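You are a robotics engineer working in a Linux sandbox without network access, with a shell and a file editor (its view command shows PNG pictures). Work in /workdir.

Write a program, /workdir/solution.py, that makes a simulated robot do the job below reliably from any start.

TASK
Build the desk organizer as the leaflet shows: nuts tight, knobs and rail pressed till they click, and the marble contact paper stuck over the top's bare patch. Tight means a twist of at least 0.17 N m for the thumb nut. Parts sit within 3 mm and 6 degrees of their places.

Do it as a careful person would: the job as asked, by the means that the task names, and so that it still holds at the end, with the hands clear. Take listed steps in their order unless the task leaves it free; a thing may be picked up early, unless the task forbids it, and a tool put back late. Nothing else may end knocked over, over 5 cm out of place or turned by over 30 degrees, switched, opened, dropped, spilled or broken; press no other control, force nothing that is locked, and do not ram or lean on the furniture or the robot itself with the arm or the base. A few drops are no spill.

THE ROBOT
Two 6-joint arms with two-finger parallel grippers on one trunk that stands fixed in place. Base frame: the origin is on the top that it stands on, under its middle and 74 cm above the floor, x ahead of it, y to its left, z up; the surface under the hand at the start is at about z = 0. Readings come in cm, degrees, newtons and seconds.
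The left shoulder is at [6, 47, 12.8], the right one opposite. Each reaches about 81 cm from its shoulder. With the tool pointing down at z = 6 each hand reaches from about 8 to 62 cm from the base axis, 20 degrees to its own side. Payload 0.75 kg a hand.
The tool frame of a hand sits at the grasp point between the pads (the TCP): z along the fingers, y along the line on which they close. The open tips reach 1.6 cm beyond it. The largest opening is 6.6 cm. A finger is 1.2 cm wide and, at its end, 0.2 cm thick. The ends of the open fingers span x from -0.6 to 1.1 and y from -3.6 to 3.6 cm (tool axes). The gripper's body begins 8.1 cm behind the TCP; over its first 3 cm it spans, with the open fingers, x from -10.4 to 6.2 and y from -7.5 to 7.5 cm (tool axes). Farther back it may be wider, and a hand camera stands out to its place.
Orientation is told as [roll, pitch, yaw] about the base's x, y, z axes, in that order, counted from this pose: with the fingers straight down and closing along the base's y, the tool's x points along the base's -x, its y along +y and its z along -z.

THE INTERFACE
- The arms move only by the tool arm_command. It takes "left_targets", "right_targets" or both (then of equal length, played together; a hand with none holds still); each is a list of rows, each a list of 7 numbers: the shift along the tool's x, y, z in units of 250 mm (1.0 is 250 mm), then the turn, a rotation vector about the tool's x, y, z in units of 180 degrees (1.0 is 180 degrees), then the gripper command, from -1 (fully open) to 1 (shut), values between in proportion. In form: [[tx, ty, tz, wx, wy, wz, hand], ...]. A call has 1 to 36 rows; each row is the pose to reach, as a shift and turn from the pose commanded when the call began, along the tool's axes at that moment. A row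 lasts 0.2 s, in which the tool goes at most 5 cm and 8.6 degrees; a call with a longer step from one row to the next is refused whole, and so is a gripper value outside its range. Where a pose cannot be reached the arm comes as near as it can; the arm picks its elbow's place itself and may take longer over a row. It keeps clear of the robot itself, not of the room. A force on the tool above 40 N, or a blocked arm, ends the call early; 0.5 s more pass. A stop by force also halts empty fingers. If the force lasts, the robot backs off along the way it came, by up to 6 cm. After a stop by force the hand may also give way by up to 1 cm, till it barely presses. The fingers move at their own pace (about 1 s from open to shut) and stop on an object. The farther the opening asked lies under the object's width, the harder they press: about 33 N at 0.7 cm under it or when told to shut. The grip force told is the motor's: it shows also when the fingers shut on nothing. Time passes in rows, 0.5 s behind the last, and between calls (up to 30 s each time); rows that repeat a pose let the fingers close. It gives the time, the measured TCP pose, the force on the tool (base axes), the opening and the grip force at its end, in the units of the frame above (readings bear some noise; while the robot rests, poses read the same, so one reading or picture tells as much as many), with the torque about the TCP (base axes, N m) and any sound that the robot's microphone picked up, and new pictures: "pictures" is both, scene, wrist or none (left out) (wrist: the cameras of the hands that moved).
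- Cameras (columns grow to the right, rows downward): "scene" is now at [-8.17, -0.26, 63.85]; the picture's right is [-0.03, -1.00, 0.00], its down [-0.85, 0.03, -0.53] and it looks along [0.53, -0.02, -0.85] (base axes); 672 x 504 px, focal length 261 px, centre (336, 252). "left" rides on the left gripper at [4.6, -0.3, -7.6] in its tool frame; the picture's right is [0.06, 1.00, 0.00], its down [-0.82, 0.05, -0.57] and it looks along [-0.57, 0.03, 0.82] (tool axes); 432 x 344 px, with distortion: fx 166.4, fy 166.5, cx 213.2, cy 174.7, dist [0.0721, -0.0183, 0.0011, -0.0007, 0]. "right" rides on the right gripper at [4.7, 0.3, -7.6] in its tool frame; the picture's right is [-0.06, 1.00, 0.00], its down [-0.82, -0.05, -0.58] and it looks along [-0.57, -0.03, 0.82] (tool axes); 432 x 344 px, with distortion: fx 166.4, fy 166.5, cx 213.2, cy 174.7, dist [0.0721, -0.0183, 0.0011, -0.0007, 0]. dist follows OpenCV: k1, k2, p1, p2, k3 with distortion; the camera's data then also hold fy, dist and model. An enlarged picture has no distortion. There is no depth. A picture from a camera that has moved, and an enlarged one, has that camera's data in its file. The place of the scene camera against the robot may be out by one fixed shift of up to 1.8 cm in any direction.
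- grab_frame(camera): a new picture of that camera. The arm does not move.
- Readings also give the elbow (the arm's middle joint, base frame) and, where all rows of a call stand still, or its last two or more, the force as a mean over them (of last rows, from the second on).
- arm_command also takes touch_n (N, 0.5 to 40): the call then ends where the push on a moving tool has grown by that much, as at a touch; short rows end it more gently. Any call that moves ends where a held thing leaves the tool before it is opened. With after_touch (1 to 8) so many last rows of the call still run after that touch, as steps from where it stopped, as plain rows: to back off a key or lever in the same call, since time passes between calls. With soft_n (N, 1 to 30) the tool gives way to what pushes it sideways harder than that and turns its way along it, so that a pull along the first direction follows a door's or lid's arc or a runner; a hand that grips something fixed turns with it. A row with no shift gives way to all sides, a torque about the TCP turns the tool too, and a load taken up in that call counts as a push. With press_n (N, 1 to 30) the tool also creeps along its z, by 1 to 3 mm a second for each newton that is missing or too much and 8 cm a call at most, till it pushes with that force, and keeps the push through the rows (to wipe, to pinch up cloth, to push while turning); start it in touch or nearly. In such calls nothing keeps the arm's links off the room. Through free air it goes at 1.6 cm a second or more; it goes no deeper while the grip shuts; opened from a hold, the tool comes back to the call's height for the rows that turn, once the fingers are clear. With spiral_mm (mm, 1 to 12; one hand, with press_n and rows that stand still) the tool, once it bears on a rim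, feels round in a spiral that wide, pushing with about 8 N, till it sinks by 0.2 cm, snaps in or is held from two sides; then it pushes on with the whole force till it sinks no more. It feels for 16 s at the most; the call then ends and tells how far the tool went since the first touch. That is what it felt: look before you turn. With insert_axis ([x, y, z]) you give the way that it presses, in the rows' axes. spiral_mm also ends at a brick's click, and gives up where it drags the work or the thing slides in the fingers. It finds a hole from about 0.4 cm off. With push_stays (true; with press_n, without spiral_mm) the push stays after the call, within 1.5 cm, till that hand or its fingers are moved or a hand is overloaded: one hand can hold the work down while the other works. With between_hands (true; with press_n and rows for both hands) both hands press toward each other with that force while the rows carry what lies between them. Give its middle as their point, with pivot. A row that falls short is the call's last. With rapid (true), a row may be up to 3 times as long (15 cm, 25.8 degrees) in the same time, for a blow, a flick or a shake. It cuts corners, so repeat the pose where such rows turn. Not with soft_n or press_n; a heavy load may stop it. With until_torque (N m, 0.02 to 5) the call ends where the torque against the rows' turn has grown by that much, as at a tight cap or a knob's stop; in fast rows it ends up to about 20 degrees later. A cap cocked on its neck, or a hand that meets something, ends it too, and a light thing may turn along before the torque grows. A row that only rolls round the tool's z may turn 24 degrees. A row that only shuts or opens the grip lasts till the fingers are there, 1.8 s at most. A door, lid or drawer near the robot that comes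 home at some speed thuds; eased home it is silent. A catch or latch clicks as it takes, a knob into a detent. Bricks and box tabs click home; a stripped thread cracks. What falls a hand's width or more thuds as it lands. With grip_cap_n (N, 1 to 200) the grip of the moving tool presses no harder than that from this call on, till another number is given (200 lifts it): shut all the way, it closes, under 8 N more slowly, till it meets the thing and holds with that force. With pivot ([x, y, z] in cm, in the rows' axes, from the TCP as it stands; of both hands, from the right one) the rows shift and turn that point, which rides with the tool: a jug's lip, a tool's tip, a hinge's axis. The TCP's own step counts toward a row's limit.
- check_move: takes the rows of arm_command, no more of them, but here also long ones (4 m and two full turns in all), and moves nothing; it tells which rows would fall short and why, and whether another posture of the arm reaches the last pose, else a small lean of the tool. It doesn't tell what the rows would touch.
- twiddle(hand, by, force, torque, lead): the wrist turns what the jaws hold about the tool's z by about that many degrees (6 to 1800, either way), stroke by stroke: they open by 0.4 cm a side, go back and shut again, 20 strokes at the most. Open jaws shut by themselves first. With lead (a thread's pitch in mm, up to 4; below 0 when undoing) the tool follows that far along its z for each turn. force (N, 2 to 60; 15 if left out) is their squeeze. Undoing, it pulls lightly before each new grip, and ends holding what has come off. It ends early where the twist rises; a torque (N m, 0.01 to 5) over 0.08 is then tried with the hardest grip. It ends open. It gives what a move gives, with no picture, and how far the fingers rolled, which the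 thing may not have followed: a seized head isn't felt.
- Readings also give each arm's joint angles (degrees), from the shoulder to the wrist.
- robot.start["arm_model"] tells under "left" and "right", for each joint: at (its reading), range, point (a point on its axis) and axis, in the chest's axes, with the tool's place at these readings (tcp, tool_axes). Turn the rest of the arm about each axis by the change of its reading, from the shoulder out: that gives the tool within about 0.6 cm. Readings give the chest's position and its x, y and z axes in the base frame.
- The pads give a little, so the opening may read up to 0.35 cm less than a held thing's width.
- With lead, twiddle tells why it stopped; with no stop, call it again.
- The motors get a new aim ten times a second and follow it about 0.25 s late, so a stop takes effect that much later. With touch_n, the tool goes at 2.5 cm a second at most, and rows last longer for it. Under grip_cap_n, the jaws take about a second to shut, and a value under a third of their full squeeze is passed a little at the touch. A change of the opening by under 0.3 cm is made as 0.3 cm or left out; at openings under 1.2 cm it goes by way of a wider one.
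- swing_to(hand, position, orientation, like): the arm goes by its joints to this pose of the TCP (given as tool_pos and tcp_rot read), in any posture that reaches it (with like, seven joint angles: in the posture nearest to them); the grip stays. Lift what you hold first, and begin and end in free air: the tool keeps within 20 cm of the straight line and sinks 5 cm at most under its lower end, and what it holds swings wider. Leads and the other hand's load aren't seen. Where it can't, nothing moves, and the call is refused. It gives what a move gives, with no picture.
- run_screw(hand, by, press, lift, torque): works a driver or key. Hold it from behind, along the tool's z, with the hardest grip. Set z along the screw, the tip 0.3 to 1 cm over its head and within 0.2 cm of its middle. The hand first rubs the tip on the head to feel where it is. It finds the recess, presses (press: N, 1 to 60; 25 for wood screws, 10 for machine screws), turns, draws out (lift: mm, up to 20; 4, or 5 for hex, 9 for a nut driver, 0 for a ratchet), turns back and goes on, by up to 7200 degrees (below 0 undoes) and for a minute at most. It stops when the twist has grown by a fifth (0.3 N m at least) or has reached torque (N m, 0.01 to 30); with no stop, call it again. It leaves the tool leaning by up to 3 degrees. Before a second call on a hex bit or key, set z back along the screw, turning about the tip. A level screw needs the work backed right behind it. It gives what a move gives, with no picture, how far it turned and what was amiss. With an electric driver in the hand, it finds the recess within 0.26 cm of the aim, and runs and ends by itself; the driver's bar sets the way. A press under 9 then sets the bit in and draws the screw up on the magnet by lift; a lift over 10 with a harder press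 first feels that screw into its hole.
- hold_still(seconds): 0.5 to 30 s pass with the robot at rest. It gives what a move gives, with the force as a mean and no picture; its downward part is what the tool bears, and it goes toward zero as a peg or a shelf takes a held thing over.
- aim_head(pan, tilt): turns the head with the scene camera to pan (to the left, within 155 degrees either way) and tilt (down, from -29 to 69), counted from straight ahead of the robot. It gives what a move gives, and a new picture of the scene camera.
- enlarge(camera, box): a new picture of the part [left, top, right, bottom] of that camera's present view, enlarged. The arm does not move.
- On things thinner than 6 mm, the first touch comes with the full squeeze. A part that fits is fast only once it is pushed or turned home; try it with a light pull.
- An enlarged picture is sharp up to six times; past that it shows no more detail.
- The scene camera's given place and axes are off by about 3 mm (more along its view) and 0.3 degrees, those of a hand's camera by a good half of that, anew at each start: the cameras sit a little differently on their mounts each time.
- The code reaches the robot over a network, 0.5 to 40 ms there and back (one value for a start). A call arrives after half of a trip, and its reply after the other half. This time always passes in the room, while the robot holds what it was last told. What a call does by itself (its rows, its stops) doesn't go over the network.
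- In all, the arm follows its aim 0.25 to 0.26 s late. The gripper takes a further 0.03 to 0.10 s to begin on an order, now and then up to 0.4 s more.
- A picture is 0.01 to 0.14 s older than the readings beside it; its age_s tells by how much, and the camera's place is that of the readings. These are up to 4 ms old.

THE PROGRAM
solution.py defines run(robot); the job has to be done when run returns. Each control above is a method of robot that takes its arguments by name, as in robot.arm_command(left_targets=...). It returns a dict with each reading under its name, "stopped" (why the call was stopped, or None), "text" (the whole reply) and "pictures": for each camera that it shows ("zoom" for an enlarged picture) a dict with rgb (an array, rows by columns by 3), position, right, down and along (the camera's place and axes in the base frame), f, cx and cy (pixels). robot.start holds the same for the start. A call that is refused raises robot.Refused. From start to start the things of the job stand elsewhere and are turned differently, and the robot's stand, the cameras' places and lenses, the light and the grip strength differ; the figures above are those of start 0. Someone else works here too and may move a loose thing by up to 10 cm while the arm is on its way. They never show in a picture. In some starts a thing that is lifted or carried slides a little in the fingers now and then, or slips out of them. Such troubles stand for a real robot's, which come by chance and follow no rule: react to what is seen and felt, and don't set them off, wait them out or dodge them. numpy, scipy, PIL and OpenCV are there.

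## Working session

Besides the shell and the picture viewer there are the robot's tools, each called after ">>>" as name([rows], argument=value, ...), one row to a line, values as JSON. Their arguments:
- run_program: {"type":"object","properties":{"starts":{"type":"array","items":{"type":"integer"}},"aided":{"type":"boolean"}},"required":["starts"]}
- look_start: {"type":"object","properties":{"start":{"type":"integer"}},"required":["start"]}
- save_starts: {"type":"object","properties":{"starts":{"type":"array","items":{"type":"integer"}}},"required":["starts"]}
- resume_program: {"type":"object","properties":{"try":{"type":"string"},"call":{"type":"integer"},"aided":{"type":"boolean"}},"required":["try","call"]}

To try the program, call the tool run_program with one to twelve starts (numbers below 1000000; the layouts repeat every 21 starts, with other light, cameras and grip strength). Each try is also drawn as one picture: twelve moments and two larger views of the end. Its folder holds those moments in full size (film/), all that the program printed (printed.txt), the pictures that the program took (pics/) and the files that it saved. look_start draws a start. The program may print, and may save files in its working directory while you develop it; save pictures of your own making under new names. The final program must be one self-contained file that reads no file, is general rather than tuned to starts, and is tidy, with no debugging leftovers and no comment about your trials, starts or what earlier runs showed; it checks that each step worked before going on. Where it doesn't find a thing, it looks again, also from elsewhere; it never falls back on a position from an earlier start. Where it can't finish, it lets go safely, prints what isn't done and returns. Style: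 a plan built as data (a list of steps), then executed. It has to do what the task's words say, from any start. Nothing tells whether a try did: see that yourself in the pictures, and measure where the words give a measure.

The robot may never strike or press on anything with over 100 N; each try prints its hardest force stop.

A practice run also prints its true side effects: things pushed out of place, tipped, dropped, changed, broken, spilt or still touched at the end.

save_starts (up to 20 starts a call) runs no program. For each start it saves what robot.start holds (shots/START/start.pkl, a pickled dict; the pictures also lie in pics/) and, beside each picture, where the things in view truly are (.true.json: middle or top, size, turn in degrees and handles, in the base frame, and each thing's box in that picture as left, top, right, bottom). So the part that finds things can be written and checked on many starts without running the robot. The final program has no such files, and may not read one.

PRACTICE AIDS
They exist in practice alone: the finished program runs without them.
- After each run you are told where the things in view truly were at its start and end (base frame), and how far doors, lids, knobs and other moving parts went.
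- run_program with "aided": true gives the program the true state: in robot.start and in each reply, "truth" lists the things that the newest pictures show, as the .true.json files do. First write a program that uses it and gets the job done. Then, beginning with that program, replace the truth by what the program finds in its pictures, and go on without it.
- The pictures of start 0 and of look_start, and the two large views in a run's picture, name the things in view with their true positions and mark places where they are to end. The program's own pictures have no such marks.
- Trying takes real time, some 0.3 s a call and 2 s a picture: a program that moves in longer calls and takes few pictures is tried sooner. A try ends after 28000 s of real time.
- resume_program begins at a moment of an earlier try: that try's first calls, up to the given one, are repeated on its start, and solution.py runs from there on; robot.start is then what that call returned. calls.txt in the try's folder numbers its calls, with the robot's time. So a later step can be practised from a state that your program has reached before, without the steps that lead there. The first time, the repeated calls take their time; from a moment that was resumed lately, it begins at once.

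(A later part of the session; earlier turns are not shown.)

```bash
cd /workdir; cat src/f_plan.py src/d_arm.py
```

```text
from e_survey import *


# ----------------------------------------------------------------------------
# Ways to hold each part, and the choice among them.
# ----------------------------------------------------------------------------

@dataclass(eq=False)
class Hold:
    """The tool's pose in a part's frame, the part's width there, and how far the fingers open for it."""
    tool: np.ndarray
    width: float
    opening: float
    cost: float


def fan(point, inward, closing, width, play, leans, cost=0.0):
    """Holds with the pads at a point of a part, leaning about the line on which they close."""
    return [Hold(frame(point, rotation(lean * closing) @ inward, side * closing) @ pose(-PAD), width,
                 min(width + play, OPEN), cost + (lean / 45) ** 2) for lean in leans for side in (-1, 1)]


def touches(point, way, leans):
    """Shut fingers with their tips on a point of a part, which they are to push along way."""
    holds = []
    for lean, spin, roll in itertools.product(leans, spins(12), spins(4)):
        T = frame(point, way, np.roll(way, 1)) @ spin @ turn(EY, lean) @ roll
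        reach = 0.45 * abs(way @ T[:3, 0]) + 0.2 * abs(way @ T[:3, 1])
        holds.append(Hold(pose(-reach * way) @ T @ pose(-TIP), 0.0, 0.0, (lean / 45) ** 2))
    return holds


LEANS = range(-60, 61, 15)
BASE_DROOP = 2.6
WALL_LEAN = 18
NUT_HOLD = Hold(frame([0, 0, 2.2], -EZ, EY), 2.5, 3.8, 0.0)
HOLDS = {
    "base": fan([MIDDLE + STUD_X, 0, 2.8], -EZ, EX, 0.6, 2.0, [0]),
    "upright": [h for x in (-2.5, 0, 2.5) for h in fan([x, 0, 1.5], -EZ, EY, 0.8, 1.4, LEANS, 0.5 * abs(x))],
    "back": [h for x in (-4, 4) for h in fan([x, 0, 1.8], -EZ, EY, 0.4, 0.9, LEANS)],
    "top": [h for x in (-4, 0, 4) for h in fan([x, 4.6, 0], -EY, EZ, 0.8, 0.8, LEANS, 0.1 * abs(x))],
    "nut": [NUT_HOLD] + fan([0, 0, 1.55], -EZ, EY, 2.5, 1.5, (15, 30, 45, 60), 0.5),
    "paper": [Hold(shift(6.3, 0, 0.15) @ turn(EY, -bend) @ flat_pose(0.8, -2.8, yaw) @ h.tool, 0.1, 1.4 + bend / 28,
                   ((yaw - 70) / 45) ** 2)
              for bend in (25, 35) for yaw in (45, 60, 75, 90, 105) for h in fan([0, 0, 0], EY, EZ, 0, 0, [0])],
    "rail": [h for x in (-4, 0, 4) for h in fan([x, 0, 3.8], -EZ, EY, 0.6, 1.6, LEANS, 0.2 * abs(x))]
    + [h for x in (-4, 0, 4) for k in (-1, 1) for lean in LEANS
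       for h in fan([x, k * (0.8 * np.cos(np.radians(lean)) + 0.5 * np.sin(np.radians(abs(lean))) - 0.35), 3.8],
                    -k * EY, EZ, 0.6, 1.6, [lean], 1 + 0.2 * abs(x))]
    + [h for x in (-7, 7) for k in (-1, 1) for h in fan([x, 0.45 * k, 2.1], -k * EY, EX, 0.6, 1.6, [0], 4)],
    "drawer": fan([0, 0, 4.2], -EZ, EY, 4.7, 1.8, LEANS) + fan([0, 1.3, 4.4], -EY, EZ, 0.9, 1.2, range(-45, 46, 15))
    + [h for x in (-3.3, 3.3) for h in fan([x, 0.8, 1.0], -EY, EX, 0.4, 1.4, (20, 30, 40), 1.5)],
    "knob": fan([0, 0, 2.15], -EZ, EY, 1.8, 1.5, (0, 15, 30, 45, 55))[:-1],
    "tall cup": fan([0, 0, 7.6], -EZ, EY, 4.4, 1.2, range(0, 61, 15)),
    "short cup": fan([0, 0, 3.3], -EZ, EY, 4.4, 1.2, range(0, 61, 15)),
}
ALIKE = {kind: spins(24 if kind in ROUND else 2 if kind in ("upright", "back", "rail") else 1) for kind in SHAPES}
UP = [shift(z=1.5), shift(z=3.5)]


def page(angle):
    """The paper turned up about its far edge."""
    return turn_about(PAPER_EDGE, EX, -angle)


# The hand peels the paper off its block by one end, and draws it onto the top from beyond the other end.
PEEL = [shift(-2, 0, 3.5), shift(-7.5, 0, 13), shift(-7.5, 0, 19)]
TRAIL = [page(15) @ shift(x, 0, z) @ turn_about(6.3 * EX, EY, flatter)
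         for x, z, flatter in ((0, 0, 0), (-4, 2, 0), (-9, 5, 8), (-14, 8, 15), (-18, 9.5, 20), (-18, 17, 25))]
EXITS = {"base": [shift(z=3), shift(z=7)], "paper": PEEL}
# Where, counted from its seat, a part is let go, and the moves by which it comes there.
ENTRIES = {
    **dict.fromkeys(("upright", "back"), (spins(1), [shift(z=2.8) @ turn(EY, dip) @ turn_about(-2.8 * EZ, EX, -WALL_LEAN)
                                                     for dip in (-6, 6)] + [shift(z=3.5)])),
    "top": ([shift(z=1.2) @ turn(EX, 11)], UP),
    "paper": ([shift(-0.1 - steeper / 100, 0, 1.8) @ turn_about(6.3 * EX, EY, -steeper) for steeper in (0, 12, 24)], TRAIL),
    "drawer": ([shift(0, 0.15, out) for out in (4.0, 4.5, 6.2)], [shift(z=3.5), shift(z=7.5)]),
}


@dataclass(eq=False)
class Site:
    """Poses in which a part may be taken or left, the best first, and the moves by which it goes from there."""
    places: list
    way: list = field(default_factory=lambda: UP)
    holds: list = None
    beside: bool = False


def take_site(part):
    return Site([part.pose], [part.pose @ move @ inv(part.pose) for move in EXITS.get(part.kind, ())] or UP)


def seat_site(kind, place):
    offsets, way = ENTRIES.get(kind, (spins(1), UP))
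    return Site([place @ offset for offset in offsets], [place @ move @ inv(place) for move in way],
                HOLDS[kind][:1 if kind == "nut" else None])


@dataclass(eq=False)
class Stop:
    """An arm with a part at the place where it takes or leaves it, and the loose parts that are in its way."""
    arm: Arm
    hold: Hold
    place: np.ndarray
    spin: np.ndarray
    way: list
    q: np.ndarray
    cost: float
    blockers: list = None
    path: list = None

    @property
    def tool(self):
        return self.place @ self.hold.tool

    def shadow(self):
        """Boxes over the part of the desk that the arm comes close to."""
        points = np.concatenate([self.arm.body(q, hand_points(OPEN)[0])[0] for q in self.path])
        cells = np.unique((points[points[:, 2] < 15, :2] / 4).round(), axis=0)
        return [(shift(*cell), np.array([5.0, 5.0, 40.0])) for cell in 4 * cells]


def strain(arm, q):
    """How awkward a posture is: near a limit, stretched out, with a straight or twisted wrist, or like one that failed."""
    return (max(1 - arm.kin.slack(q) / 25, 0) + max(2.5 - q[2] / 20, 0) + max(2.5 - abs(q[4]) / 10, 0)
            + (q[3] / 130) ** 2 + (q[5] / 250) ** 2 + 0.5 * (q[4] < 0)
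            + sum(3 * ramp(norm(q - other), 40, 10) for other in arm.shunned))


def best_stop(desk, arm, part, hold, site, limit):
    """The easiest way for an arm to have a part in this hold at a site, or None if all cost more than limit."""
    stops = [Stop(arm, hold, place @ spin, spin, site.way, q, strain(arm, q) + rank / len(site.places))
             for rank, place in enumerate(site.places) for spin in (ALIKE[part.kind] if hold.width else spins(1))
             for q in arm.postures(place @ spin @ hold.tool) if q[4] > 0 or part.kind != "paper"]
    best = None
    for stop in sorted(stops, key=lambda stop: stop.cost):
        if stop.cost >= limit:
            break
        path = stop.path = [stop.q]
        for T in [stop.tool @ shift(z=-3)] + [move @ stop.tool for move in stop.way]:
            path.append(None if path[-1] is None else arm.solve(T, path[-1], 100 if part.kind == "paper" else 60))
        if path[-1] is None:
            continue
        stop.cost += 5 * ramp(min(q[2] for q in path), 36, 22) ** 2 + 2 * ramp(min(map(arm.kin.slack, path)), 15, 0) ** 2
        rooms = {}
        load = part.bulk(inv(hold.tool)) if part.seat is None and gap(stop.place, part.pose)[0] > 0.1 else None
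        for piece in (path[:1], path[1:]):
            found = list(desk.clearances(arm, piece, hold.opening, None, [part], site.beside).items())
            if load is not None:
                fixed = [other for other in desk.parts if other is part or other.seat is not None or other.kind not in SMALL]
                found += [(other, room - 1) for other, room in desk.clearances(arm, piece, hold.opening, load, fixed, False).items() if other]
            for other, room in found:
                rooms[other] = min(room, rooms.get(other, room))
            stop.blockers = [other for other, room in rooms.items() if room < 0.1]
            if not set(stop.blockers) <= set(desk.loose(*SMALL)):
                break
        else:
            stop.cost += 2 * ramp(min(room for room in rooms.values() if room >= 0.1), 0.9, 0.1) + 4 * len(stop.blockers)
            if stop.cost < limit:
                best, limit = stop, stop.cost - 0.15
    return best


def all_stops(desk, part, site, arms, leeway):
    """The best stop for each arm and hold, as far as it comes within leeway of the very best."""
    stops, limit = [], 18.0
    for hold, arm in itertools.product(sorted(site.holds or HOLDS[part.kind], key=lambda hold: hold.cost), arms):
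        stop = hold.cost < limit and best_stop(desk, arm, part, hold, site, limit - hold.cost)
        if stop:
            stop.cost += hold.cost
            stops.append(stop)
            limit = min(limit, stop.cost + leeway)
    return sorted(stops, key=lambda stop: stop.cost)


def free_spots(desk, part, near, count, avoid=()):
    """Sites on the bare desk where a part can be put down, those first that are nearest to all the points near."""
    spots = SPOTS + EZ
    places, halves = (np.array(column) for column in zip(*desk.blocks(part), *desk.fixtures, *avoid))
    rooms = np.array([distances(spot[None], places, halves).min() for spot in spots]) - np.ptp(BULK[part.kind], axis=0).min() / 2
    costs = np.max([norm(spots[:, :2] - point[:2], axis=1) for point in near], axis=0) + 10 * ramp(rooms, 8, 1)
    turns = [spin @ stance for stance in STANCES.get(part.kind, spins(1)) for spin in spins(1 if part.kind in ROUND else 18)]
    sites, open_ = [], (rooms > 2.3) & ~behind_boxes(spots, desk.scene_pose()[:3, 3], desk.blocks(part))
    while open_.any() and len(sites) < count:
        spot = spots[np.argmin(np.where(open_, costs, np.inf))]
        free = [T for T in shift(*spot[:2]) @ turns if distances(part.bulk(T), places, halves).min() > 2.0]
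        sites += [Site(free)] if free else []
        open_ &= norm(spots - spot, axis=1) > (4 + len(sites) / 3 if free else 2)
    return sites


def direct_leg(desk, part, takes, end):
    """The cost of the best way from one of the takes straight to the end, and its two stops."""
    best = (25.0, None, None)
    for take in takes:
        leave = take.hold in end.holds and best_stop(desk, take.arm, part, take.hold, end, best[0] - take.cost - 0.15)
        if leave:
            best = (take.cost + leave.cost, take, leave)
    return best


def best_leg(desk, part, end):
    """The cost of taking a part to the end, the first two stops of that route, and whether they are all."""
    @functools.cache
    def spots(*arms):
        return free_spots(desk, part, [arm.kin.shoulder * [1, 0.25, 0] + 8 * EX for arm in arms], 8)

    @functools.cache
    def halt(stop, spot, k=None):
        """A stop with the same arm and hold at a free spot, or at one of its places."""
        return best_stop(desk, stop.arm, part, stop.hold, spot if k is None else Site([spot.places[k]]), 4.0)

    takes = all_stops(desk, part, take_site(part), desk.arms, 9.0)
    best = (*direct_leg(desk, part, takes, end), True)
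    leaves = all_stops(desk, part, end, desk.arms, 4.0) if best[0] > 4.5 and part.kind in (*SMALL, "base") else []
    for take, leave in sorted(itertools.product(takes, leaves), key=lambda pair: pair[0].cost + pair[1].cost):
        cost = take.cost + leave.cost + 3.0
        for spot in spots(take.arm, leave.arm) if cost + 1.5 < best[0] else ():
            for k in range(len(spot.places)) if cost + 1.5 < best[0] and halt(take, spot) and halt(leave, spot) else ():
                down = halt(leave, spot, k) and halt(take, spot, k)
                if down and cost + down.cost + halt(leave, spot, k).cost < best[0]:
                    best = (cost + down.cost + halt(leave, spot, k).cost, take, down, False)
    return best
from c_parts import *


# ----------------------------------------------------------------------------
# One arm: its calibration, its bulk, and moves that make up for sag and friction.
# ----------------------------------------------------------------------------

OPEN = 6.6
PAD = np.array([0.3, 0.0, 0.8])
TIP = np.array([0.35, 0.0, 1.6])
CORNERS = np.array(list(itertools.product((-1, 1), repeat=3)), float)
# A finger in sections: z, x from, x to, and its inner and outer face counted from the pad.
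FINGER = np.array([[1.6, -0.2, 0.85, 0.0, 0.25], [0.6, -0.6, 1.1, 0.0, 0.6], [-1.5, -1.3, 1.5, 0.2, 1.5],
                   [-4.5, -2.6, 2.5, 0.4, 2.6], [-6.5, -3.4, 2.9, 0.4, 2.9], [-8.1, -2.6, 2.4, 0.4, 2.9]])
# The rest of the hand, as boxes from corner to corner: slide, camera, camera mount and wrist.
HAND_BOXES = np.array([[[-2.8, -7.5, -11.3], [3.0, 7.5, -8.1]], [[3.0, -1.4, -9.8], [6.2, 1.4, -7.2]],
                       [[-10.4, -2.6, -15.5], [-2.8, 2.6, -10.0]], [[-3.0, -2.8, -23.0], [2.8, 2.8, -11.3]]])


class Trouble(Exception):
    """A step did not go as meant."""


def finger_points(opening, side, levels=FINGER[:, 0]):
    low, high, inner, outer = (np.interp(-levels, -FINGER[:, 0], FINGER[:, k]) for k in range(1, 5))
    return np.concatenate([np.column_stack([x, side * (opening / 2 + y), levels])
                           for x in (low, (low + high) / 2, high) for y in (inner, outer)])


HAND_POINTS = np.concatenate([grid_points(low, high, 1.9) for low, high in HAND_BOXES])


@functools.lru_cache(maxsize=None)
def hand_points(opening):
    """Points all over the hand, and the room that each of them needs."""
    levels = np.array([1.6, 1.1, 0.6, 0.0, -0.7, -1.5, -2.4, -3.4, -4.5, -5.5, -6.5])
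    fingers = np.concatenate([finger_points(opening, side, levels) for side in (-1, 1)])
    return np.concatenate([fingers, HAND_POINTS]), np.append(0.025 * (1.6 - fingers[:, 2]), [0.8] * len(HAND_POINTS))


def beam(a, b, half_width):
    """The box around a link from a to b."""
    return frame((a + b) / 2, b - a, cross(EZ, b - a) + 1e-6), np.array([half_width, half_width, norm(b - a) / 2])


def tolerance(axis, across, along, angle):
    """Weights for errors in a pose: one for so many cm across or along an axis, or for so many degrees."""
    weights = np.diag([1 / across] * 3 + [1 / angle] * 3)
    weights[:3, :3] += np.outer(axis, axis) * (1 / along - 1 / across)
    return weights


class Arm:
    # Unknowns of the calibration: joint offsets, shift and tilt of the arm's foot, pose of its camera.
    SPREAD = np.array([1.2, 0.6, 0.5, 3.5, 2.5, 2.5, 0.25, 0.25, 0.25, 0.1, 0.1, 0.17, 0.17, 0.25, 0.17, 0.17, 0.17])
    # Degrees by which each joint trails its command: through friction, and per newton metre of weight.
    BAND = np.array([0.2, 0.55, 0.3, 0.08, 0.06, 0.27])
    GIVE = np.array([0.35, 0.16, 0.16, 0.7, 0.45, 1.0])
    REST = np.array([-20.0, -25.0, 92.0, 0.0, 110.0, 0.0])

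    def __init__(self, robot, name):
        self.robot, self.name = robot, name
        start = robot.start
        self.kin = Kinematics(start["arm_model"][name], np.array(start["chest position"]))
        self.errors = np.zeros(len(self.SPREAD))
        self.held = self.hold = self.exit = self.partner = None
        self.shunned = []
        self.heard = ""
        self.read(start)
        self.mount = inv(self.kin.forward(self.q)) @ camera_pose(start["pictures"][name])
        self.opening = OPEN
        self.forget_aim()

    # -- where it is --

    def read(self, reply):
        axes = Rotation.from_euler("xyz", reply[self.name + "_tcp_rot"], degrees=True).as_matrix()
        self.q = np.array(reply[self.name + "_joint angles"], float)[Kinematics.JOINTS]
        finer = self.kin.nearest(pose(reply[self.name + "_tool_pos"], axes) @ TOOL_DOWN, self.q)
        if finer is not None and np.abs(finer - self.q).max() < 3:
            self.q = finer
        self.width = reply[self.name + "_grip_width"]
        self.heard += " ".join(line for line in reply["text"].splitlines() if line.startswith("heard"))
        self.tool = self.tool_at(self.q)
        if self.held:
            self.held.pose = self.tool @ self.held.grasp

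    def foot(self, errors):
        return twist(np.append(errors[6:11], 0))

    def tool_at(self, q, errors=None):
        errors = self.errors if errors is None else errors
        return self.foot(errors) @ self.kin.forward(q + errors[:6])

    def camera_in_hand(self, errors=None):
        return self.mount @ twist((self.errors if errors is None else errors)[11:])

    def postures(self, T, margin=5.0):
        found = [q - self.errors[:6] for q in self.kin.postures(inv(self.foot(self.errors)) @ T, margin)]
        return [q for q in found if q[2] > 22 and self.kin.slack(q) > margin / 2]

    def solve(self, T, near, within=100):
        """The joint angles for a pose close to the posture near, or None."""
        found = [q for q in self.postures(T, 1.0) if np.abs(q - near).max() < within]
        return min(found, key=lambda q: norm(q - near), default=None)

    def follow(self, poses, q):
        """Joint angles along straight lines through the poses, or None where they cannot be reached."""
        path, last = [], self.tool_at(q)
        for T in poses:
            distance, angle = gap(last, T)
            count = int(max(distance / 2.5, angle / 8)) + 1
            for k in range(count):
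                q = self.solve(blend(last, T, (k + 1) / count), q)
                if q is None:
                    return None
                path.append(q)
            last = T
        return path

    def links(self, q):
        _, points, _ = self.kin.chain(q + self.errors[:6])
        return [beam(points[1], points[2], 4.5), beam(points[2], points[3], 3.6)]

    def body(self, q, local):
        """These points of the hand and twelve along the forearm, in a posture; and a few along the middle of both."""
        tool, joints, _ = self.kin.chain(q + self.errors[:6])
        tool = self.foot(self.errors) @ tool
        forearm = np.linspace(joints[2], apply(tool, [0, 0, -20]), 12)
        return np.vstack([apply(tool, local), forearm]), np.vstack([forearm, apply(tool, [[0, 0, -11], [0, 0, -3]])])

    def boxes(self, q=None):
        """The boxes that the arm fills now, or in a posture."""
        q, reach = self.q if q is None else q, self.width / 2 + 2.5
        corners = [*HAND_BOXES, [[-2.6, -reach, -8.1], [2.5, reach, -1.5]],
                   [[-1, 1.3 - reach, -1.5], [1.3, reach - 1.3, 1.6]]]
        tool = self.tool_at(q)
        return [(tool @ pose(np.mean(c, axis=0)), np.ptp(c, axis=0) / 2) for c in corners] + self.links(q)

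    # -- moving --

    def sag(self, q):
        tool, points, axes = self.kin.chain(q)
        centres = np.array([(points[1] + 2 * points[2]) / 3, 0.4 * points[2] + 0.6 * points[3],
                            points[3] + 9 * tool[:3, 2]])
        weights = np.array([7.8, 7.2, 7.4]) * (np.arange(6)[:, None] <= [1, 2, 4])
        levers = (weights[..., None] * (centres - points[:, None])).sum(axis=1) / 100
        return -self.GIVE * (axes[:, 0] * levers[:, 1] - axes[:, 1] * levers[:, 0])

    def forget_aim(self):
        """After a call that chose its own way, the last command is taken to be where the arm rests."""
        self.goal, self.side, self.bias = self.q.copy(), np.zeros(6), np.zeros(6)
        self.aim = self.kin.forward(self.q - self.sag(self.q))
        self.aim_known = False

    def send(self, aims, **options):
        """One call with these commanded poses as its rows."""
        grip = float(np.clip(1 - 2 * self.opening / OPEN, -1, 1))
        rows = [(twist_of(inv(self.aim) @ T) / [25, 25, 25, 180, 180, 180]).tolist() + [grip] for T in aims]
        reply = self.robot.arm_command(**{self.name + "_targets": rows}, **options)
        self.aim = aims[-1]
        if "hand out of reach" in reply["text"]:
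            reply["stopped"] = reply["stopped"] or "it fell short"
        for arm in (self, self.partner):
            arm.read(reply)
        if reply["stopped"] or "press_n" in options:
            self.forget_aim()
        if "now the measured one" in (reply["stopped"] or ""):
            self.aim = self.kin.forward(self.q)
        return reply

    def play(self, path, speed=22.0, rest=0, exact=False, **options):
        """Runs through a list of joint angles at speed cm/s at most."""
        aims, place = [], self.kin.forward(self.goal)
        path, lengths = np.array([self.goal, *path]), [0.0]
        for before, q, pace in zip(path, path[1:], np.resize(speed, len(path))):
            last, place = place, self.kin.forward(q)
            distance, angle = gap(last, place)
            lengths.append(lengths[-1] + max(distance / (0.2 * pace), angle / 7.5, np.abs(q - before).max() / 10, 1e-6))
            lengths[-1] = np.ceil(lengths[-1]) if exact else lengths[-1]
        for length in np.linspace(0, lengths[-1], int(np.ceil(lengths[-1])) + 1)[1:]:
            q = np.array([np.interp(length, lengths, column) for column in path.T])
            self.side = np.clip(self.side + (q - self.goal) / 0.03, -1, 1)
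            self.bias *= np.exp(-np.abs(q - self.goal).max() / 30)
            self.goal = q
            last, aim = aims[-1] if aims else self.aim, self.kin.forward(q - self.sag(q) + self.BAND * self.side + self.bias)
            distance, angle = gap(last, aim)
            count = int(max(distance / 4.9, angle / 8.5)) + 1
            aims += [blend(last, aim, (k + 1) / count) for k in range(count)]
        aims += aims[-1:] * rest
        for first in range(0, len(aims), 36):
            reply = self.send(aims[first:first + 36], **options)
            if reply["stopped"] and not options:
                raise Trouble(f"the {self.name} arm was stopped: {reply['stopped']}")
            if reply["stopped"]:
                break
        return reply

    def swing(self, q):
        aim = self.kin.forward(q - self.sag(q))
        angles = Rotation.from_matrix((aim @ TOOL_DOWN)[:3, :3]).as_euler("xyz", degrees=True)
        self.read(self.robot.swing_to(hand=self.name, position=aim[:3, 3].tolist(), orientation=angles.tolist(),
                                      like=np.insert(q, 2, 0).tolist()))
        self.forget_aim()
        self.goal, self.aim, self.aim_known = q.copy(), aim, True

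    def move(self, *poses, speed=10.0, **options):
        """Goes in straight lines through the poses."""
        path = self.follow(poses, self.goal)
        if path is None:
            raise Trouble(f"the {self.name} arm does not reach that far")
        return self.play(path, speed, exact=True, **options)

    def levers(self, point):
        """Shift of a point of the tool, and turn of the tool, for a degree at each joint."""
        jacobian = self.kin.jacobian(self.q + self.errors[:6])
        jacobian[:3] += np.radians(np.cross(jacobian[3:].T, self.tool[:3, :3] @ point)).T
        return jacobian

    def surest_step(self, change, point, weights):
        """The joint step for a small change of pose that leaves the least to the joints' friction."""
        choices, levers, wanted = [], weights @ self.levers(point), weights @ change
        for moved in itertools.product((0, 1), (0, 1), (0, 1), (1,), (1,), (0, 1)):
            effect = levers * moved
            step = np.linalg.solve(effect.T @ effect + 0.3 * np.eye(6), effect.T @ wanted)
            doubt = (0.03 + 0.3 * self.BAND * (step * self.side < 0)) * norm(effect, axis=0)
            choices.append((norm(wanted - effect @ step) ** 2 + doubt @ doubt, step))
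        return min(choices, key=lambda choice: choice[0])[1]

    def take_stock(self):
        """Learns from where the joints have come to rest how far they trail their commands."""
        self.bias = np.clip(self.bias + self.goal - self.q, -1.5, 1.5)
        self.goal = self.q.copy()

    def settle(self, T, point, weights, tries=4):
        """Nudges the arm till a point of the tool is where the pose T puts it."""
        for _ in range(tries):
            miss = np.concatenate([apply(T, point) - apply(self.tool, point), rotvec_of(T @ inv(self.tool))])
            self.take_stock()
            if np.abs(weights @ miss).max() < 1:
                return
            self.play([self.q + self.surest_step(miss, point, weights)], rest=1)

    def nudge(self, point, changes, weights):
        """Shifts a point of the tool and turns the tool by a few small amounts, all counted from the present goal."""
        steps = [self.surest_step(np.resize(np.append(change, [0] * 3), 6), point, weights) for change in changes]
        self.play([self.goal + step for step in steps], speed=2, exact=True)

    def back_off(self, distance):
        """Draws the hand back along its fingers, as straight as the arm can."""
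        path = self.follow([self.tool @ shift(z=-distance)], self.goal)
        change = np.append(-distance * self.tool[:3, 2], np.zeros(3))
        self.play(path or [self.q + self.surest_step(change, TIP, tolerance(EZ, 0.2, 0.2, 3))], 6)

    def push(self, point, force, rows=4):
        """Winds up the joints so that a point of the tool pushes with this force; the next move ends it."""
        wind = self.GIVE * (force @ self.levers(point)[:3]) / np.radians(100)
        aim = self.kin.forward(self.q - self.sag(self.q) + self.bias + wind + self.BAND * np.clip(10 * wind, -1, 1))
        self.goal = self.q.copy()
        return self.send([blend(self.aim, aim, (k + 1) / rows) for k in range(rows)])

    @property
    def rolled(self):
        return self.kin.sense * self.q[5]

    def roll(self, angle, step=22.0, **options):
        """Turns the hand about its own axis."""
        count = int(abs(angle) / step) + 1
        self.goal[5] += self.kin.sense * angle
        self.side[5] = np.sign(self.kin.sense * angle)
        return self.send([self.aim @ turn(EZ, angle * (k + 1) / count) for k in range(count)], **options)

    def grip(self, opening, **options):
        self.opening = opening
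        self.send([self.aim] * 2, **options)
        return self.width
```

```bash
cd /workdir; cat src/e_shop.py
```

```text
from d_arm import *


# ----------------------------------------------------------------------------
# The desk as the program knows it: cameras, calibration, parts, and free ways between them.
# ----------------------------------------------------------------------------

FOUND = 0.62
SPOTS = np.array(list(itertools.product(np.arange(8, 48, 1.5), np.arange(-42, 36, 1.5), [0.0])))
DESK_TOP = (shift(z=-50.35), [200, 200, 50])
# The arms keep off the sill, the wall and the things on the next table. These boxes count from the bag.
SURROUNDINGS = [(shift(45, 0, 65), [20, 200, 50]), (shift(50, 0, 0), [20, 200, 15]), (shift(5, -142, 0), [28, 20, 8])]


def distances(points, places, halves, radii=0.0):
    """For each box, how far the nearest of the points is outside it."""
    places, halves = np.asarray(places), np.asarray(halves)
    over = np.abs(places[:, :3, :3].transpose(0, 2, 1) @ (points.T - places[:, :3, 3:])) - halves[..., None]
    return (norm(np.maximum(over, 0), axis=1) + np.minimum(over.max(axis=1), 0) - radii).min(axis=1)


def on_desk(x):
    return np.array([x[0], x[1], 0, 0, 0, x[2]])


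def nudged(T, six):
    """A pose shifted and turned about its own origin, in the desk's axes."""
    return pose(T[:3, 3] + six[:3], rotation(six[3:]) @ T[:3, :3])


class Desk:
    SCENE_SPREAD = np.array([1.1, 1.1, 1.1, 0.3, 0.3, 0.3])

    def __init__(self, robot):
        self.robot = robot
        self.left, self.right = self.arms = Arm(robot, "left"), Arm(robot, "right")
        self.left.partner, self.right.partner = self.right, self.left
        self.parts, self.last_stop = [], None
        self.fixtures = [(pose(arm.kin.shoulder * [1, 1, 0]), half) for arm in self.arms
                         for half in ([10.3, 10.3, 1], [6.5, 6.5, 8.5], [5.5, 5.5, 16])]
        self.fixtures += [(np.eye(4), [6, 6, 4.5]), (np.eye(4), [3.8, 3.8, 11]), beam(8 * EZ - EX, 64 * EZ - 14 * EX, 3.3)]
        self.base = Part("base", np.eye(4))
        self.scene = robot.start["pictures"]["scene"]
        self.scene_errors = np.zeros(6)
        self.lenses = {arm.name: robot.start["pictures"][arm.name] for arm in self.arms}
        self.greys = {"scene": [], "left": [], "right": []}

    def of_kind(self, *kinds):
        return [part for part in self.parts if part.kind in kinds]

    def loose(self, *kinds):
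        return [part for part in self.of_kind(*kinds) if part.seat is None]

    def seated(self, kind, seat):
        """The part of this kind that has been brought to a seat, or None."""
        return next((part for part in self.of_kind(kind) if part.seat is not None and gap(part.seat, seat)[0] < 7), None)

    def set_base(self, place):
        self.base.pose = place
        for part in self.parts:
            if part.seat is not None:
                part.pose = place @ part.seat

    # -- pictures --

    def scene_pose(self, errors=None):
        return nudged(camera_pose(self.scene), self.scene_errors if errors is None else errors)

    def look(self, points, arm=None, border=1.0):
        """An enlarged picture of these points, from a hand's camera or else from the scene camera."""
        name, lens = (arm.name, self.lenses[arm.name]) if arm else ("scene", self.scene)
        camera = arm.tool @ arm.camera_in_hand() if arm else self.scene_pose()
        size = np.array(lens["rgb"].shape[1::-1], float)
        seen = apply(inv(camera), points)
        depth = np.maximum(seen[:, 2:], 2.0)
        low, high = (np.clip([lens["cx"], lens["cy"]] + lens["f"] * (seen[:, :2] + edge) / depth, 0, size)
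                     for edge in (-border, border))
        low, high = low.min(axis=0), high.max(axis=0)
        half = size / 2 * max(((high - low) / size).max(), 1 / 7)
        middle = np.clip((low + high) / 2, half, size - half)
        box = np.concatenate([middle - half, middle + half]).round().astype(int).tolist()
        view = View(self.robot.enlarge(camera=name, box=box)["pictures"]["zoom"], camera)
        self.mask_arms(view, arm)
        self.balance(view, self.greys[name])
        return view

    def overview(self):
        """All that the scene camera sees, put together from nine enlarged pictures."""
        height, width = self.scene["rgb"].shape[:2]
        tiles = [[self.robot.enlarge(camera="scene", box=[u, v, u + width // 3, v + height // 3])["pictures"]["zoom"]
                  for u in range(0, width, width // 3)] for v in range(0, height, height // 3)]
        rgb = np.vstack([np.hstack([tile["rgb"] for tile in row]) for row in tiles])
        view = View(tiles[0][0] | {"rgb": rgb}, self.scene_pose())
        self.mask_arms(view, None)
        self.balance(view, self.greys["scene"])
        for seam in range(-3, 3):
            view.masked[height + seam::height] = view.masked[:, width + seam::width] = 1
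        return view

    def balance(self, view, greys):
        """Takes the colour of the bare desk, in the first pictures of a camera, for white."""
        if len(greys) < 7:
            spots = SPOTS[~behind_boxes(SPOTS, view.pose[:3, 3], self.blocks(margin=1))]
            pixels = view.project(spots)[view.holds(view.project(spots), 3)]
            if len(pixels) > 40:
                grey = np.median(sample(view.rgb, pixels), axis=0) + 1
                greys.append(grey / grey[1])
        view.white = np.float32(np.median(greys or [np.ones(3)], axis=0))

    def mask_arms(self, view, owner):
        view.masked = np.zeros(view.rgb.shape[:2], np.uint8)
        for arm in self.arms:
            levels = FINGER[:4 if arm is owner else None, 0]
            pieces = [apply(arm.tool, finger_points(arm.width, side, levels)) for side in (-1, 1)]
            if arm is not owner:
                boxes = arm.boxes()
                pieces += [apply(place, CORNERS * half) for place, half in boxes[:4] + boxes[6:]]
            for piece in pieces:
                seen = apply(inv(view.pose), piece)
                if seen[:, 2].min() > 1:
                    cv2.fillConvexPoly(view.masked, cv2.convexHull(view.pixels(seen).astype(np.int32)), 1)
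        view.masked = cv2.dilate(view.masked, np.ones((7, 7), np.uint8))

    def blocks(self, *but, margin=0.1):
        return [box for part in self.parts if part not in but for box in part.shape.blocks(part.pose, margin)]

    def freedom(self, part, doubt, first, rides):
        """A part's pose as a function of the fitted numbers, their spread, and the spans over which to try them."""
        own, holder, before, base = slice(first, first + 6), self.holder(part), part.pose, self.base.pose
        swing = min(np.degrees(1.3 * doubt / np.ptp(part.shape.rows[:, 0], axis=0).max()), 25)
        if holder:
            pad, swing = holder.tool @ pose(PAD), max(swing, 7 * doubt)
            rest = inv(pad) @ before
            return (lambda x: pad @ twist(x[own]) @ rest, [doubt / 2, 0.05, doubt / 2, 0.7, swing, 0.7],
                    {first: doubt, first + 2: doubt, first + 4: swing})
        loose = [doubt / 2, *[min(5 * doubt, 3)] * 2] if part.seat is not None else [0.05, 1, 1] if part.kind in PANELS else [0.02] * 3
        turns = {} if looks_round(part.kind, before) else {first + 5: swing}
        return (lambda x: nudged(base, rides * x[:6]) @ inv(base) @ nudged(before, x[own]),
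                [doubt, doubt, *loose, swing if turns else 0.01], {first: doubt, first + 1: doubt} | turns)

    def measure(self, views, doubts, least=FOUND):
        """Corrects the poses of parts (part: by how many cm it may be out). Tells whether all of them were found."""
        RECORD(self, views, doubts)
        roofs = [top for top in self.of_kind("top") if top.seat is not None and self.base in doubts and top not in doubts]
        doubts = dict.fromkeys([self.base] * (self.base in doubts) + roofs, 0.06) | doubts
        places, spans, groups, spread = {}, {}, {}, []
        for k, (part, doubt) in enumerate(doubts.items()):
            rides = part.seat is not None and self.base in doubts
            places[part], own_spread, spans[part] = self.freedom(part, doubt, 6 * k, rides)
            spread += own_spread
            groups[part] = [Sighting(view, part.shape, places[part], lambda x, n=n, view=view: view.pose @ twist(x[n:n + 6]),
                                     self.blocks(part), COLOURS.get(part.kind),
                                     [*range(6 * rides), *range(6 * k, 6 * k + 6), *range(n, n + 6)])
                            for n, view in zip(itertools.count(6 * len(doubts), 6), views)]
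        for view in views:
            spread += [0.01] * 3 + [0.03] * 3 if view is views[0] else [0.07] * 3 + [0.15] * 3
        sightings, x = sum(groups.values(), []), np.zeros(len(spread))
        for roof in roofs:
            groups[roof] = groups[self.base] = groups[roof] + groups[self.base]
        for part, doubt in doubts.items():
            if doubt > 0.3:
                x = scan(groups[part], x, spans[part], doubt)
        x, _ = fit(sightings, spread, (0.4, 0.2, 0.1), x)
        SHOW(sightings, x)
        for part, group in groups.items():
            part.count, part.support = sum(sighting.count for sighting in group), support(group)
        found = [part for part in doubts if part.support > least]
        for k, part in enumerate(doubts):
            note('  measure', part.kind, support(groups[part]), [s.count for s in groups[part]], x[6 * k:6 * k + 6])
        for part in found:
            self.put(part, places[part](x))
        return len(found) == len(doubts)

    def holder(self, part):
        return next((arm for arm in self.arms if arm.held is part), None)

    def put(self, part, place):
        """Notes that a part is at this pose."""
        part.pose = place = twist(twist_of(place))
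        if self.holder(part):
            part.grasp = inv(self.holder(part).tool) @ place
        elif part is self.base:
            self.set_base(place)
        elif part.seat is not None:
            part.seat = inv(self.base.pose) @ place

    # -- calibration --

    def camera_for(self, numbers, arm, q):
        if arm is None:
            return self.scene_pose(numbers[34:40])
        errors = numbers[:17] if arm is self.left else numbers[17:34]
        return arm.camera_in_hand(errors) if q is None else arm.tool_at(q, errors) @ arm.camera_in_hand(errors)

    def adjust(self, records, base):
        """Fits the errors of both arms and all cameras to what the cameras saw of the base and the fingers."""
        spread = np.concatenate([Arm.SPREAD, Arm.SPREAD, self.SCENE_SPREAD, [3, 3, 3]])
        numbers = np.concatenate([self.left.errors, self.right.errors, self.scene_errors,
                                  (self.base.pose - base)[:2, 3], [wrap(yaw_of(self.base.pose) - yaw_of(base))]])

        def miss(record, numbers):
            arm, q, seen, weight = record
            place = np.eye(4) if arm and q is None else nudged(base, on_desk(numbers[40:]))
            return weight @ twist_of(inv(place @ seen) @ self.camera_for(numbers, arm, q))

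        for round_ in range(3):
            information, pull = np.diag(spread ** -2.0), -numbers / spread ** 2
            for record in records:
                now, jacobian = miss(record, numbers), np.zeros((6, len(numbers)))
                own = {self.left: range(17), self.right: range(17, 34), None: range(34, 40)}[record[0]]
                for k in [*own, 40, 41, 42]:
                    jacobian[:, k] = (miss(record, numbers + 1e-2 * np.eye(len(numbers))[k]) - now) / 1e-2
                trust = 1 / (1 + now @ now / 12) if round_ or record is not records[-1] else 1
                information += trust * jacobian.T @ jacobian
                pull -= trust * jacobian.T @ now
            numbers = numbers + np.linalg.solve(information, pull)
        self.left.errors, self.right.errors, self.scene_errors = numbers[:17], numbers[17:34], numbers[34:40]
        for arm in self.arms:
            arm.tool = arm.tool_at(arm.q)
        self.set_base(nudged(base, on_desk(numbers[40:])))
        return [float(norm(miss(record, numbers))) for record in records]

    def locate_camera(self, view, shape, place, spread, reach, blocks=()):
        """The camera's pose against a shape that it sees, a weight for errors in it, and the fit's support."""
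        sighting = Sighting(view, shape, lambda x: place, lambda x: view.pose @ twist(x), list(blocks))
        swivel = np.degrees(reach / norm((place - view.pose)[:3, 3]))
        sighting.colour = green if shape is self.base.shape else None
        x = scan([sighting], np.zeros(6), {3: swivel, 4: swivel, 5: swivel}, reach)
        sighting.colour = None
        x, information = fit([sighting], spread, np.geomspace(reach / 2, 0.05, 6), x)
        floor = np.diag(np.square([0.02, 0.02, 0.02, 0.06, 0.06, 0.1]))
        weight = np.linalg.cholesky(np.linalg.inv(np.linalg.inv(information + 1e-3 * np.eye(6)) + floor)).T
        return inv(place) @ view.pose @ twist(x), weight, sighting.support

    def viewpoints(self, arm):
        """Postures from which the hand's camera sees the base, as unlike each other as can be."""
        found = []
        for heading, tilt, spin, distance in itertools.product(range(0, 360, 45), (12, 32, 50), (0, 90, 180, 270), (13, 20)):
            T = turn(EZ, heading) @ turn(EY, tilt) @ turn(EZ, spin) @ TOOL_DOWN
            T = pose(apply(self.base.pose, [0, 0, DECK]), T) @ shift(-1, 0, -distance)
            found += [q for q in arm.postures(T, 12) if 25 < q[4] and abs(q[3]) < 60 and abs(q[5]) < 110
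                      and T[2, 3] > 11 and self.room(arm, [q]) > 3.5]
        scale = np.array([2, 1.5, 1, 1.5, 1.2, 0.5])
        chosen = [min(found, key=lambda q: norm((q - arm.q) * scale))]
        while len(chosen) < 6:
            chosen.append(max(found, key=lambda q: min(norm((q - c) * scale) for c in chosen)))
        tour = chosen[:1]
        for _ in range(5):
            tour.append(min((c for c in chosen if not any(c is t for t in tour)), key=lambda c: np.abs(c - tour[-1]).max()))
        return tour

    def calibrate(self, arms):
        """Finds the errors of the scene camera and of these arms, and corrects the parts that were seen with the old ones."""
        base, shape = self.base.pose, self.base.shape
        before = self.scene_pose()
        view = self.look(self.base.corners())
        records = [(None, None, *self.locate_camera(view, shape, base, [3] * 6, 2.0, self.blocks(self.base))[:2])]
        misses = self.adjust(records, base)
        for arm in arms:
            for q in self.viewpoints(arm):
                self.travel(arm, q, rest=2)
                known = sum(record[0] is arm for record in records)
                if known == 0:
                    view = self.look(apply(arm.tool, FINGERS.rows[:, 0]), arm, 0.3)
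                    view.pose, view.masked = arm.camera_in_hand(), None
                    records.append((arm, None, *self.locate_camera(view, FINGERS, np.eye(4), Arm.SPREAD[11:], 0.4)[:2]))
                view = self.look(self.base.corners(), arm, 1.5)
                seen, weight, support = self.locate_camera(view, shape, self.base.pose, [1.5] * 3 + [5] * 3,
                                                           3.5 if known < 4 else 1.5, self.blocks(self.base))
                if support > 0.7:
                    records.append((arm, arm.q, seen, weight))
                    misses = self.adjust(records, base)
                    note('cal', arm.name, round(support, 2), np.round(misses, 1))
            self.travel(arm, Arm.REST)
        for part in self.parts:
            if part is not self.base:
                eye, ray = self.scene_pose()[:3, 3], (self.scene_pose() @ inv(before))[:3, :3] @ (part.pose - before)[:3, 3]
                part.pose = pose(eye + ray * (part.pose[2, 3] - eye[2]) / ray[2], part.pose)
        note('errors', self.left.errors, self.right.errors, self.scene_errors)
        if any(sum(record[0] is arm and miss < 6 for record, miss in zip(records, misses)) < 5 for arm in arms):
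            raise Trouble("the hand cameras do not agree on where the base is")

    def watch(self, arm, points, side, rises=(25, 40, 55), beside=()):
        """Brings a hand's camera to where it sees these points, if it can be from along the line side.
        It leaves room for the postures beside, which the other arm is going to take."""
        middle = points.mean(axis=0)
        distance = np.clip(2 * norm(points - middle, axis=1).max(), 23, 28)
        taken = [box for q in (None, *beside) for box in arm.partner.boxes(q)]
        blocks, options = taken + self.blocks(arm.partner.held, margin=-0.1), []
        for heading, rise in itertools.product(range(0, 360, 20), rises):
            outward = (turn(EZ, heading) @ turn(EY, -rise))[:3, 0]
            cost = 4 * behind_boxes(points, middle + distance * outward, blocks).mean() - 3 * abs(outward @ side)
            for flip, far in itertools.product((1, -1), (1.0, 1.3)):
                camera = frame(middle + far * distance * outward, -outward, flip * np.cross(outward, EZ))
                T = camera @ turn(EY, 12) @ pose(-arm.mount[:3, 3])
                options += [(cost + far + abs(q[3]) / 90 + (q[4] < 15), q) for q in arm.postures(T, 8)]
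        for _, q in sorted(options, key=lambda option: option[0])[:90]:
            if distances(arm.body(q, hand_points(OPEN)[0])[0], *zip(*taken)).min() > 3.5 and self.room(arm, [q], OPEN) > 3:
                self.travel(arm, q, OPEN, rest=1)
                return True
        return False

    # -- free ways --

    def clearances(self, arm, path, opening=None, load=None, but=(), partner=True):
        """How near the hand, its load and the forearm come to each part along a path of joint angles; None is the rest."""
        local, radii = hand_points(arm.width if opening is None else opening)
        if load is not None:
            local, radii = np.concatenate([local, load]), np.append(radii, np.zeros(len(load)))
        radii = np.append(radii, [3.8] * 12)
        spans = [4] * 12 + [12, 8 if load is None else 4 + norm(load, axis=1).max()]
        rows = [(None, *box) for box in [DESK_TOP] + self.fixtures + (arm.partner.boxes() if partner else [])]
        rows += [(part, *box) for part in self.parts if part is not arm.held and part not in but
                 and (part.kind != "paper" or part.seat is None)
                 for box in part.shape.blocks(part.pose, 0.0)]
        owners, places, halves = (np.array(column) for column in zip(*rows))
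        least = np.full(len(rows), 5.0)
        for q in path:
            points, spine = arm.body(q, local)
            near = distances(spine, places, halves, spans) < least
            least[near] = np.minimum(least[near], distances(points, places[near], halves[near], radii))
        return {owners[k]: least[k] for k in np.argsort(-least)}

    def room(self, arm, path, opening=None, load=None):
        return min(self.clearances(arm, path, opening, load).values())

    def free_way(self, arm, start, end, opening):
        """Postures from start to end, raised at the shoulder over whatever is in between, and the room at each; or None."""
        load = arm.held.bulk(arm.held.grasp) if arm.held else None
        count = int(max(np.abs(end - start).max() / 6, gap(arm.tool_at(start), arm.tool_at(end))[0] / 2.5)) + 2
        straight = np.linspace(start, end, count)
        ends = [min(self.room(arm, [q], opening, load), 3.0) - 0.3 for q in (start, end)]
        places = np.array([arm.tool_at(q)[:3, 3] for q in straight])
        wanted = np.minimum(2.7, np.minimum(ends[0] + 0.2 * norm(places - places[0], axis=1),
                                            ends[1] + 0.2 * norm(places - places[-1], axis=1)))
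        steps, shoulder = np.abs(np.arange(count) - np.arange(count)[:, None]), np.eye(6)[1]
        raises, rooms, tried = np.zeros(count), np.zeros(count), np.full(count, -1.0)
        while (raises != tried).any():
            for k in np.flatnonzero(raises != tried):
                rooms[k], tried[k] = self.room(arm, [straight[k] - raises[k] * shoulder], opening, load), raises[k]
            raises = (raises + 3 * (rooms < wanted) - 2.5 * np.maximum(steps - 1, 0)).max(axis=1)
            if raises.max() > 45:
                return None
        return [*zip(straight - raises[:, None] * shoulder, np.minimum(rooms, np.append(ends[0], rooms[:-1]))), (end, ends[1])]

    def travel(self, arm, q, opening=None, rest=0):
        """Takes the arm to a posture by its joints, if need be by way of postures in which it is drawn up."""
        arm.exit = None
        if not arm.aim_known:
            with contextlib.suppress(self.robot.Refused):
                arm.swing(arm.q)
        if opening is not None:
            arm.opening = opening
        drawn_up = [np.where([1, 0, 0, 0, 0, 1], end, Arm.REST) for end in (arm.goal, q)]
        for detour in ([], drawn_up[:1], drawn_up[1:], drawn_up):
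            ways = [self.free_way(arm, *ends, max(arm.width, arm.opening)) for ends in itertools.pairwise([arm.goal, *detour, q])]
            if all(ways):
                path, rooms = zip(*sum(ways, []))
                arm.play(path, np.interp(rooms, [1.5, 4.5], [8, 24]), rest)
                if np.abs(arm.q - q).max() > 6:
                    note('posture missed', arm.q, q)
                    arm.swing(q)
                return
        raise Trouble(f"the {arm.name} arm finds no free way")

    def retire(self, arm):
        if np.abs(arm.q - Arm.REST).max() > 5:
            self.travel(arm, Arm.REST)

    def clear_view(self):
        """Takes both arms to rest, the higher hand first."""
        for arm in sorted(self.arms, key=lambda arm: -arm.tool[2, 3]):
            with contextlib.suppress(Trouble):
                self.retire(arm)
        for arm in self.arms:
            self.retire(arm)

    def nearest_arms(self, points):
        return sorted(self.arms, key=lambda arm: norm(points.mean(axis=0) - arm.kin.shoulder))


def SHOW(*_):
    pass


RECORD = SHOW


def note(*words):
    print(*(np.round(w, 2) if isinstance(w, (np.ndarray, float)) else w for w in words))
```

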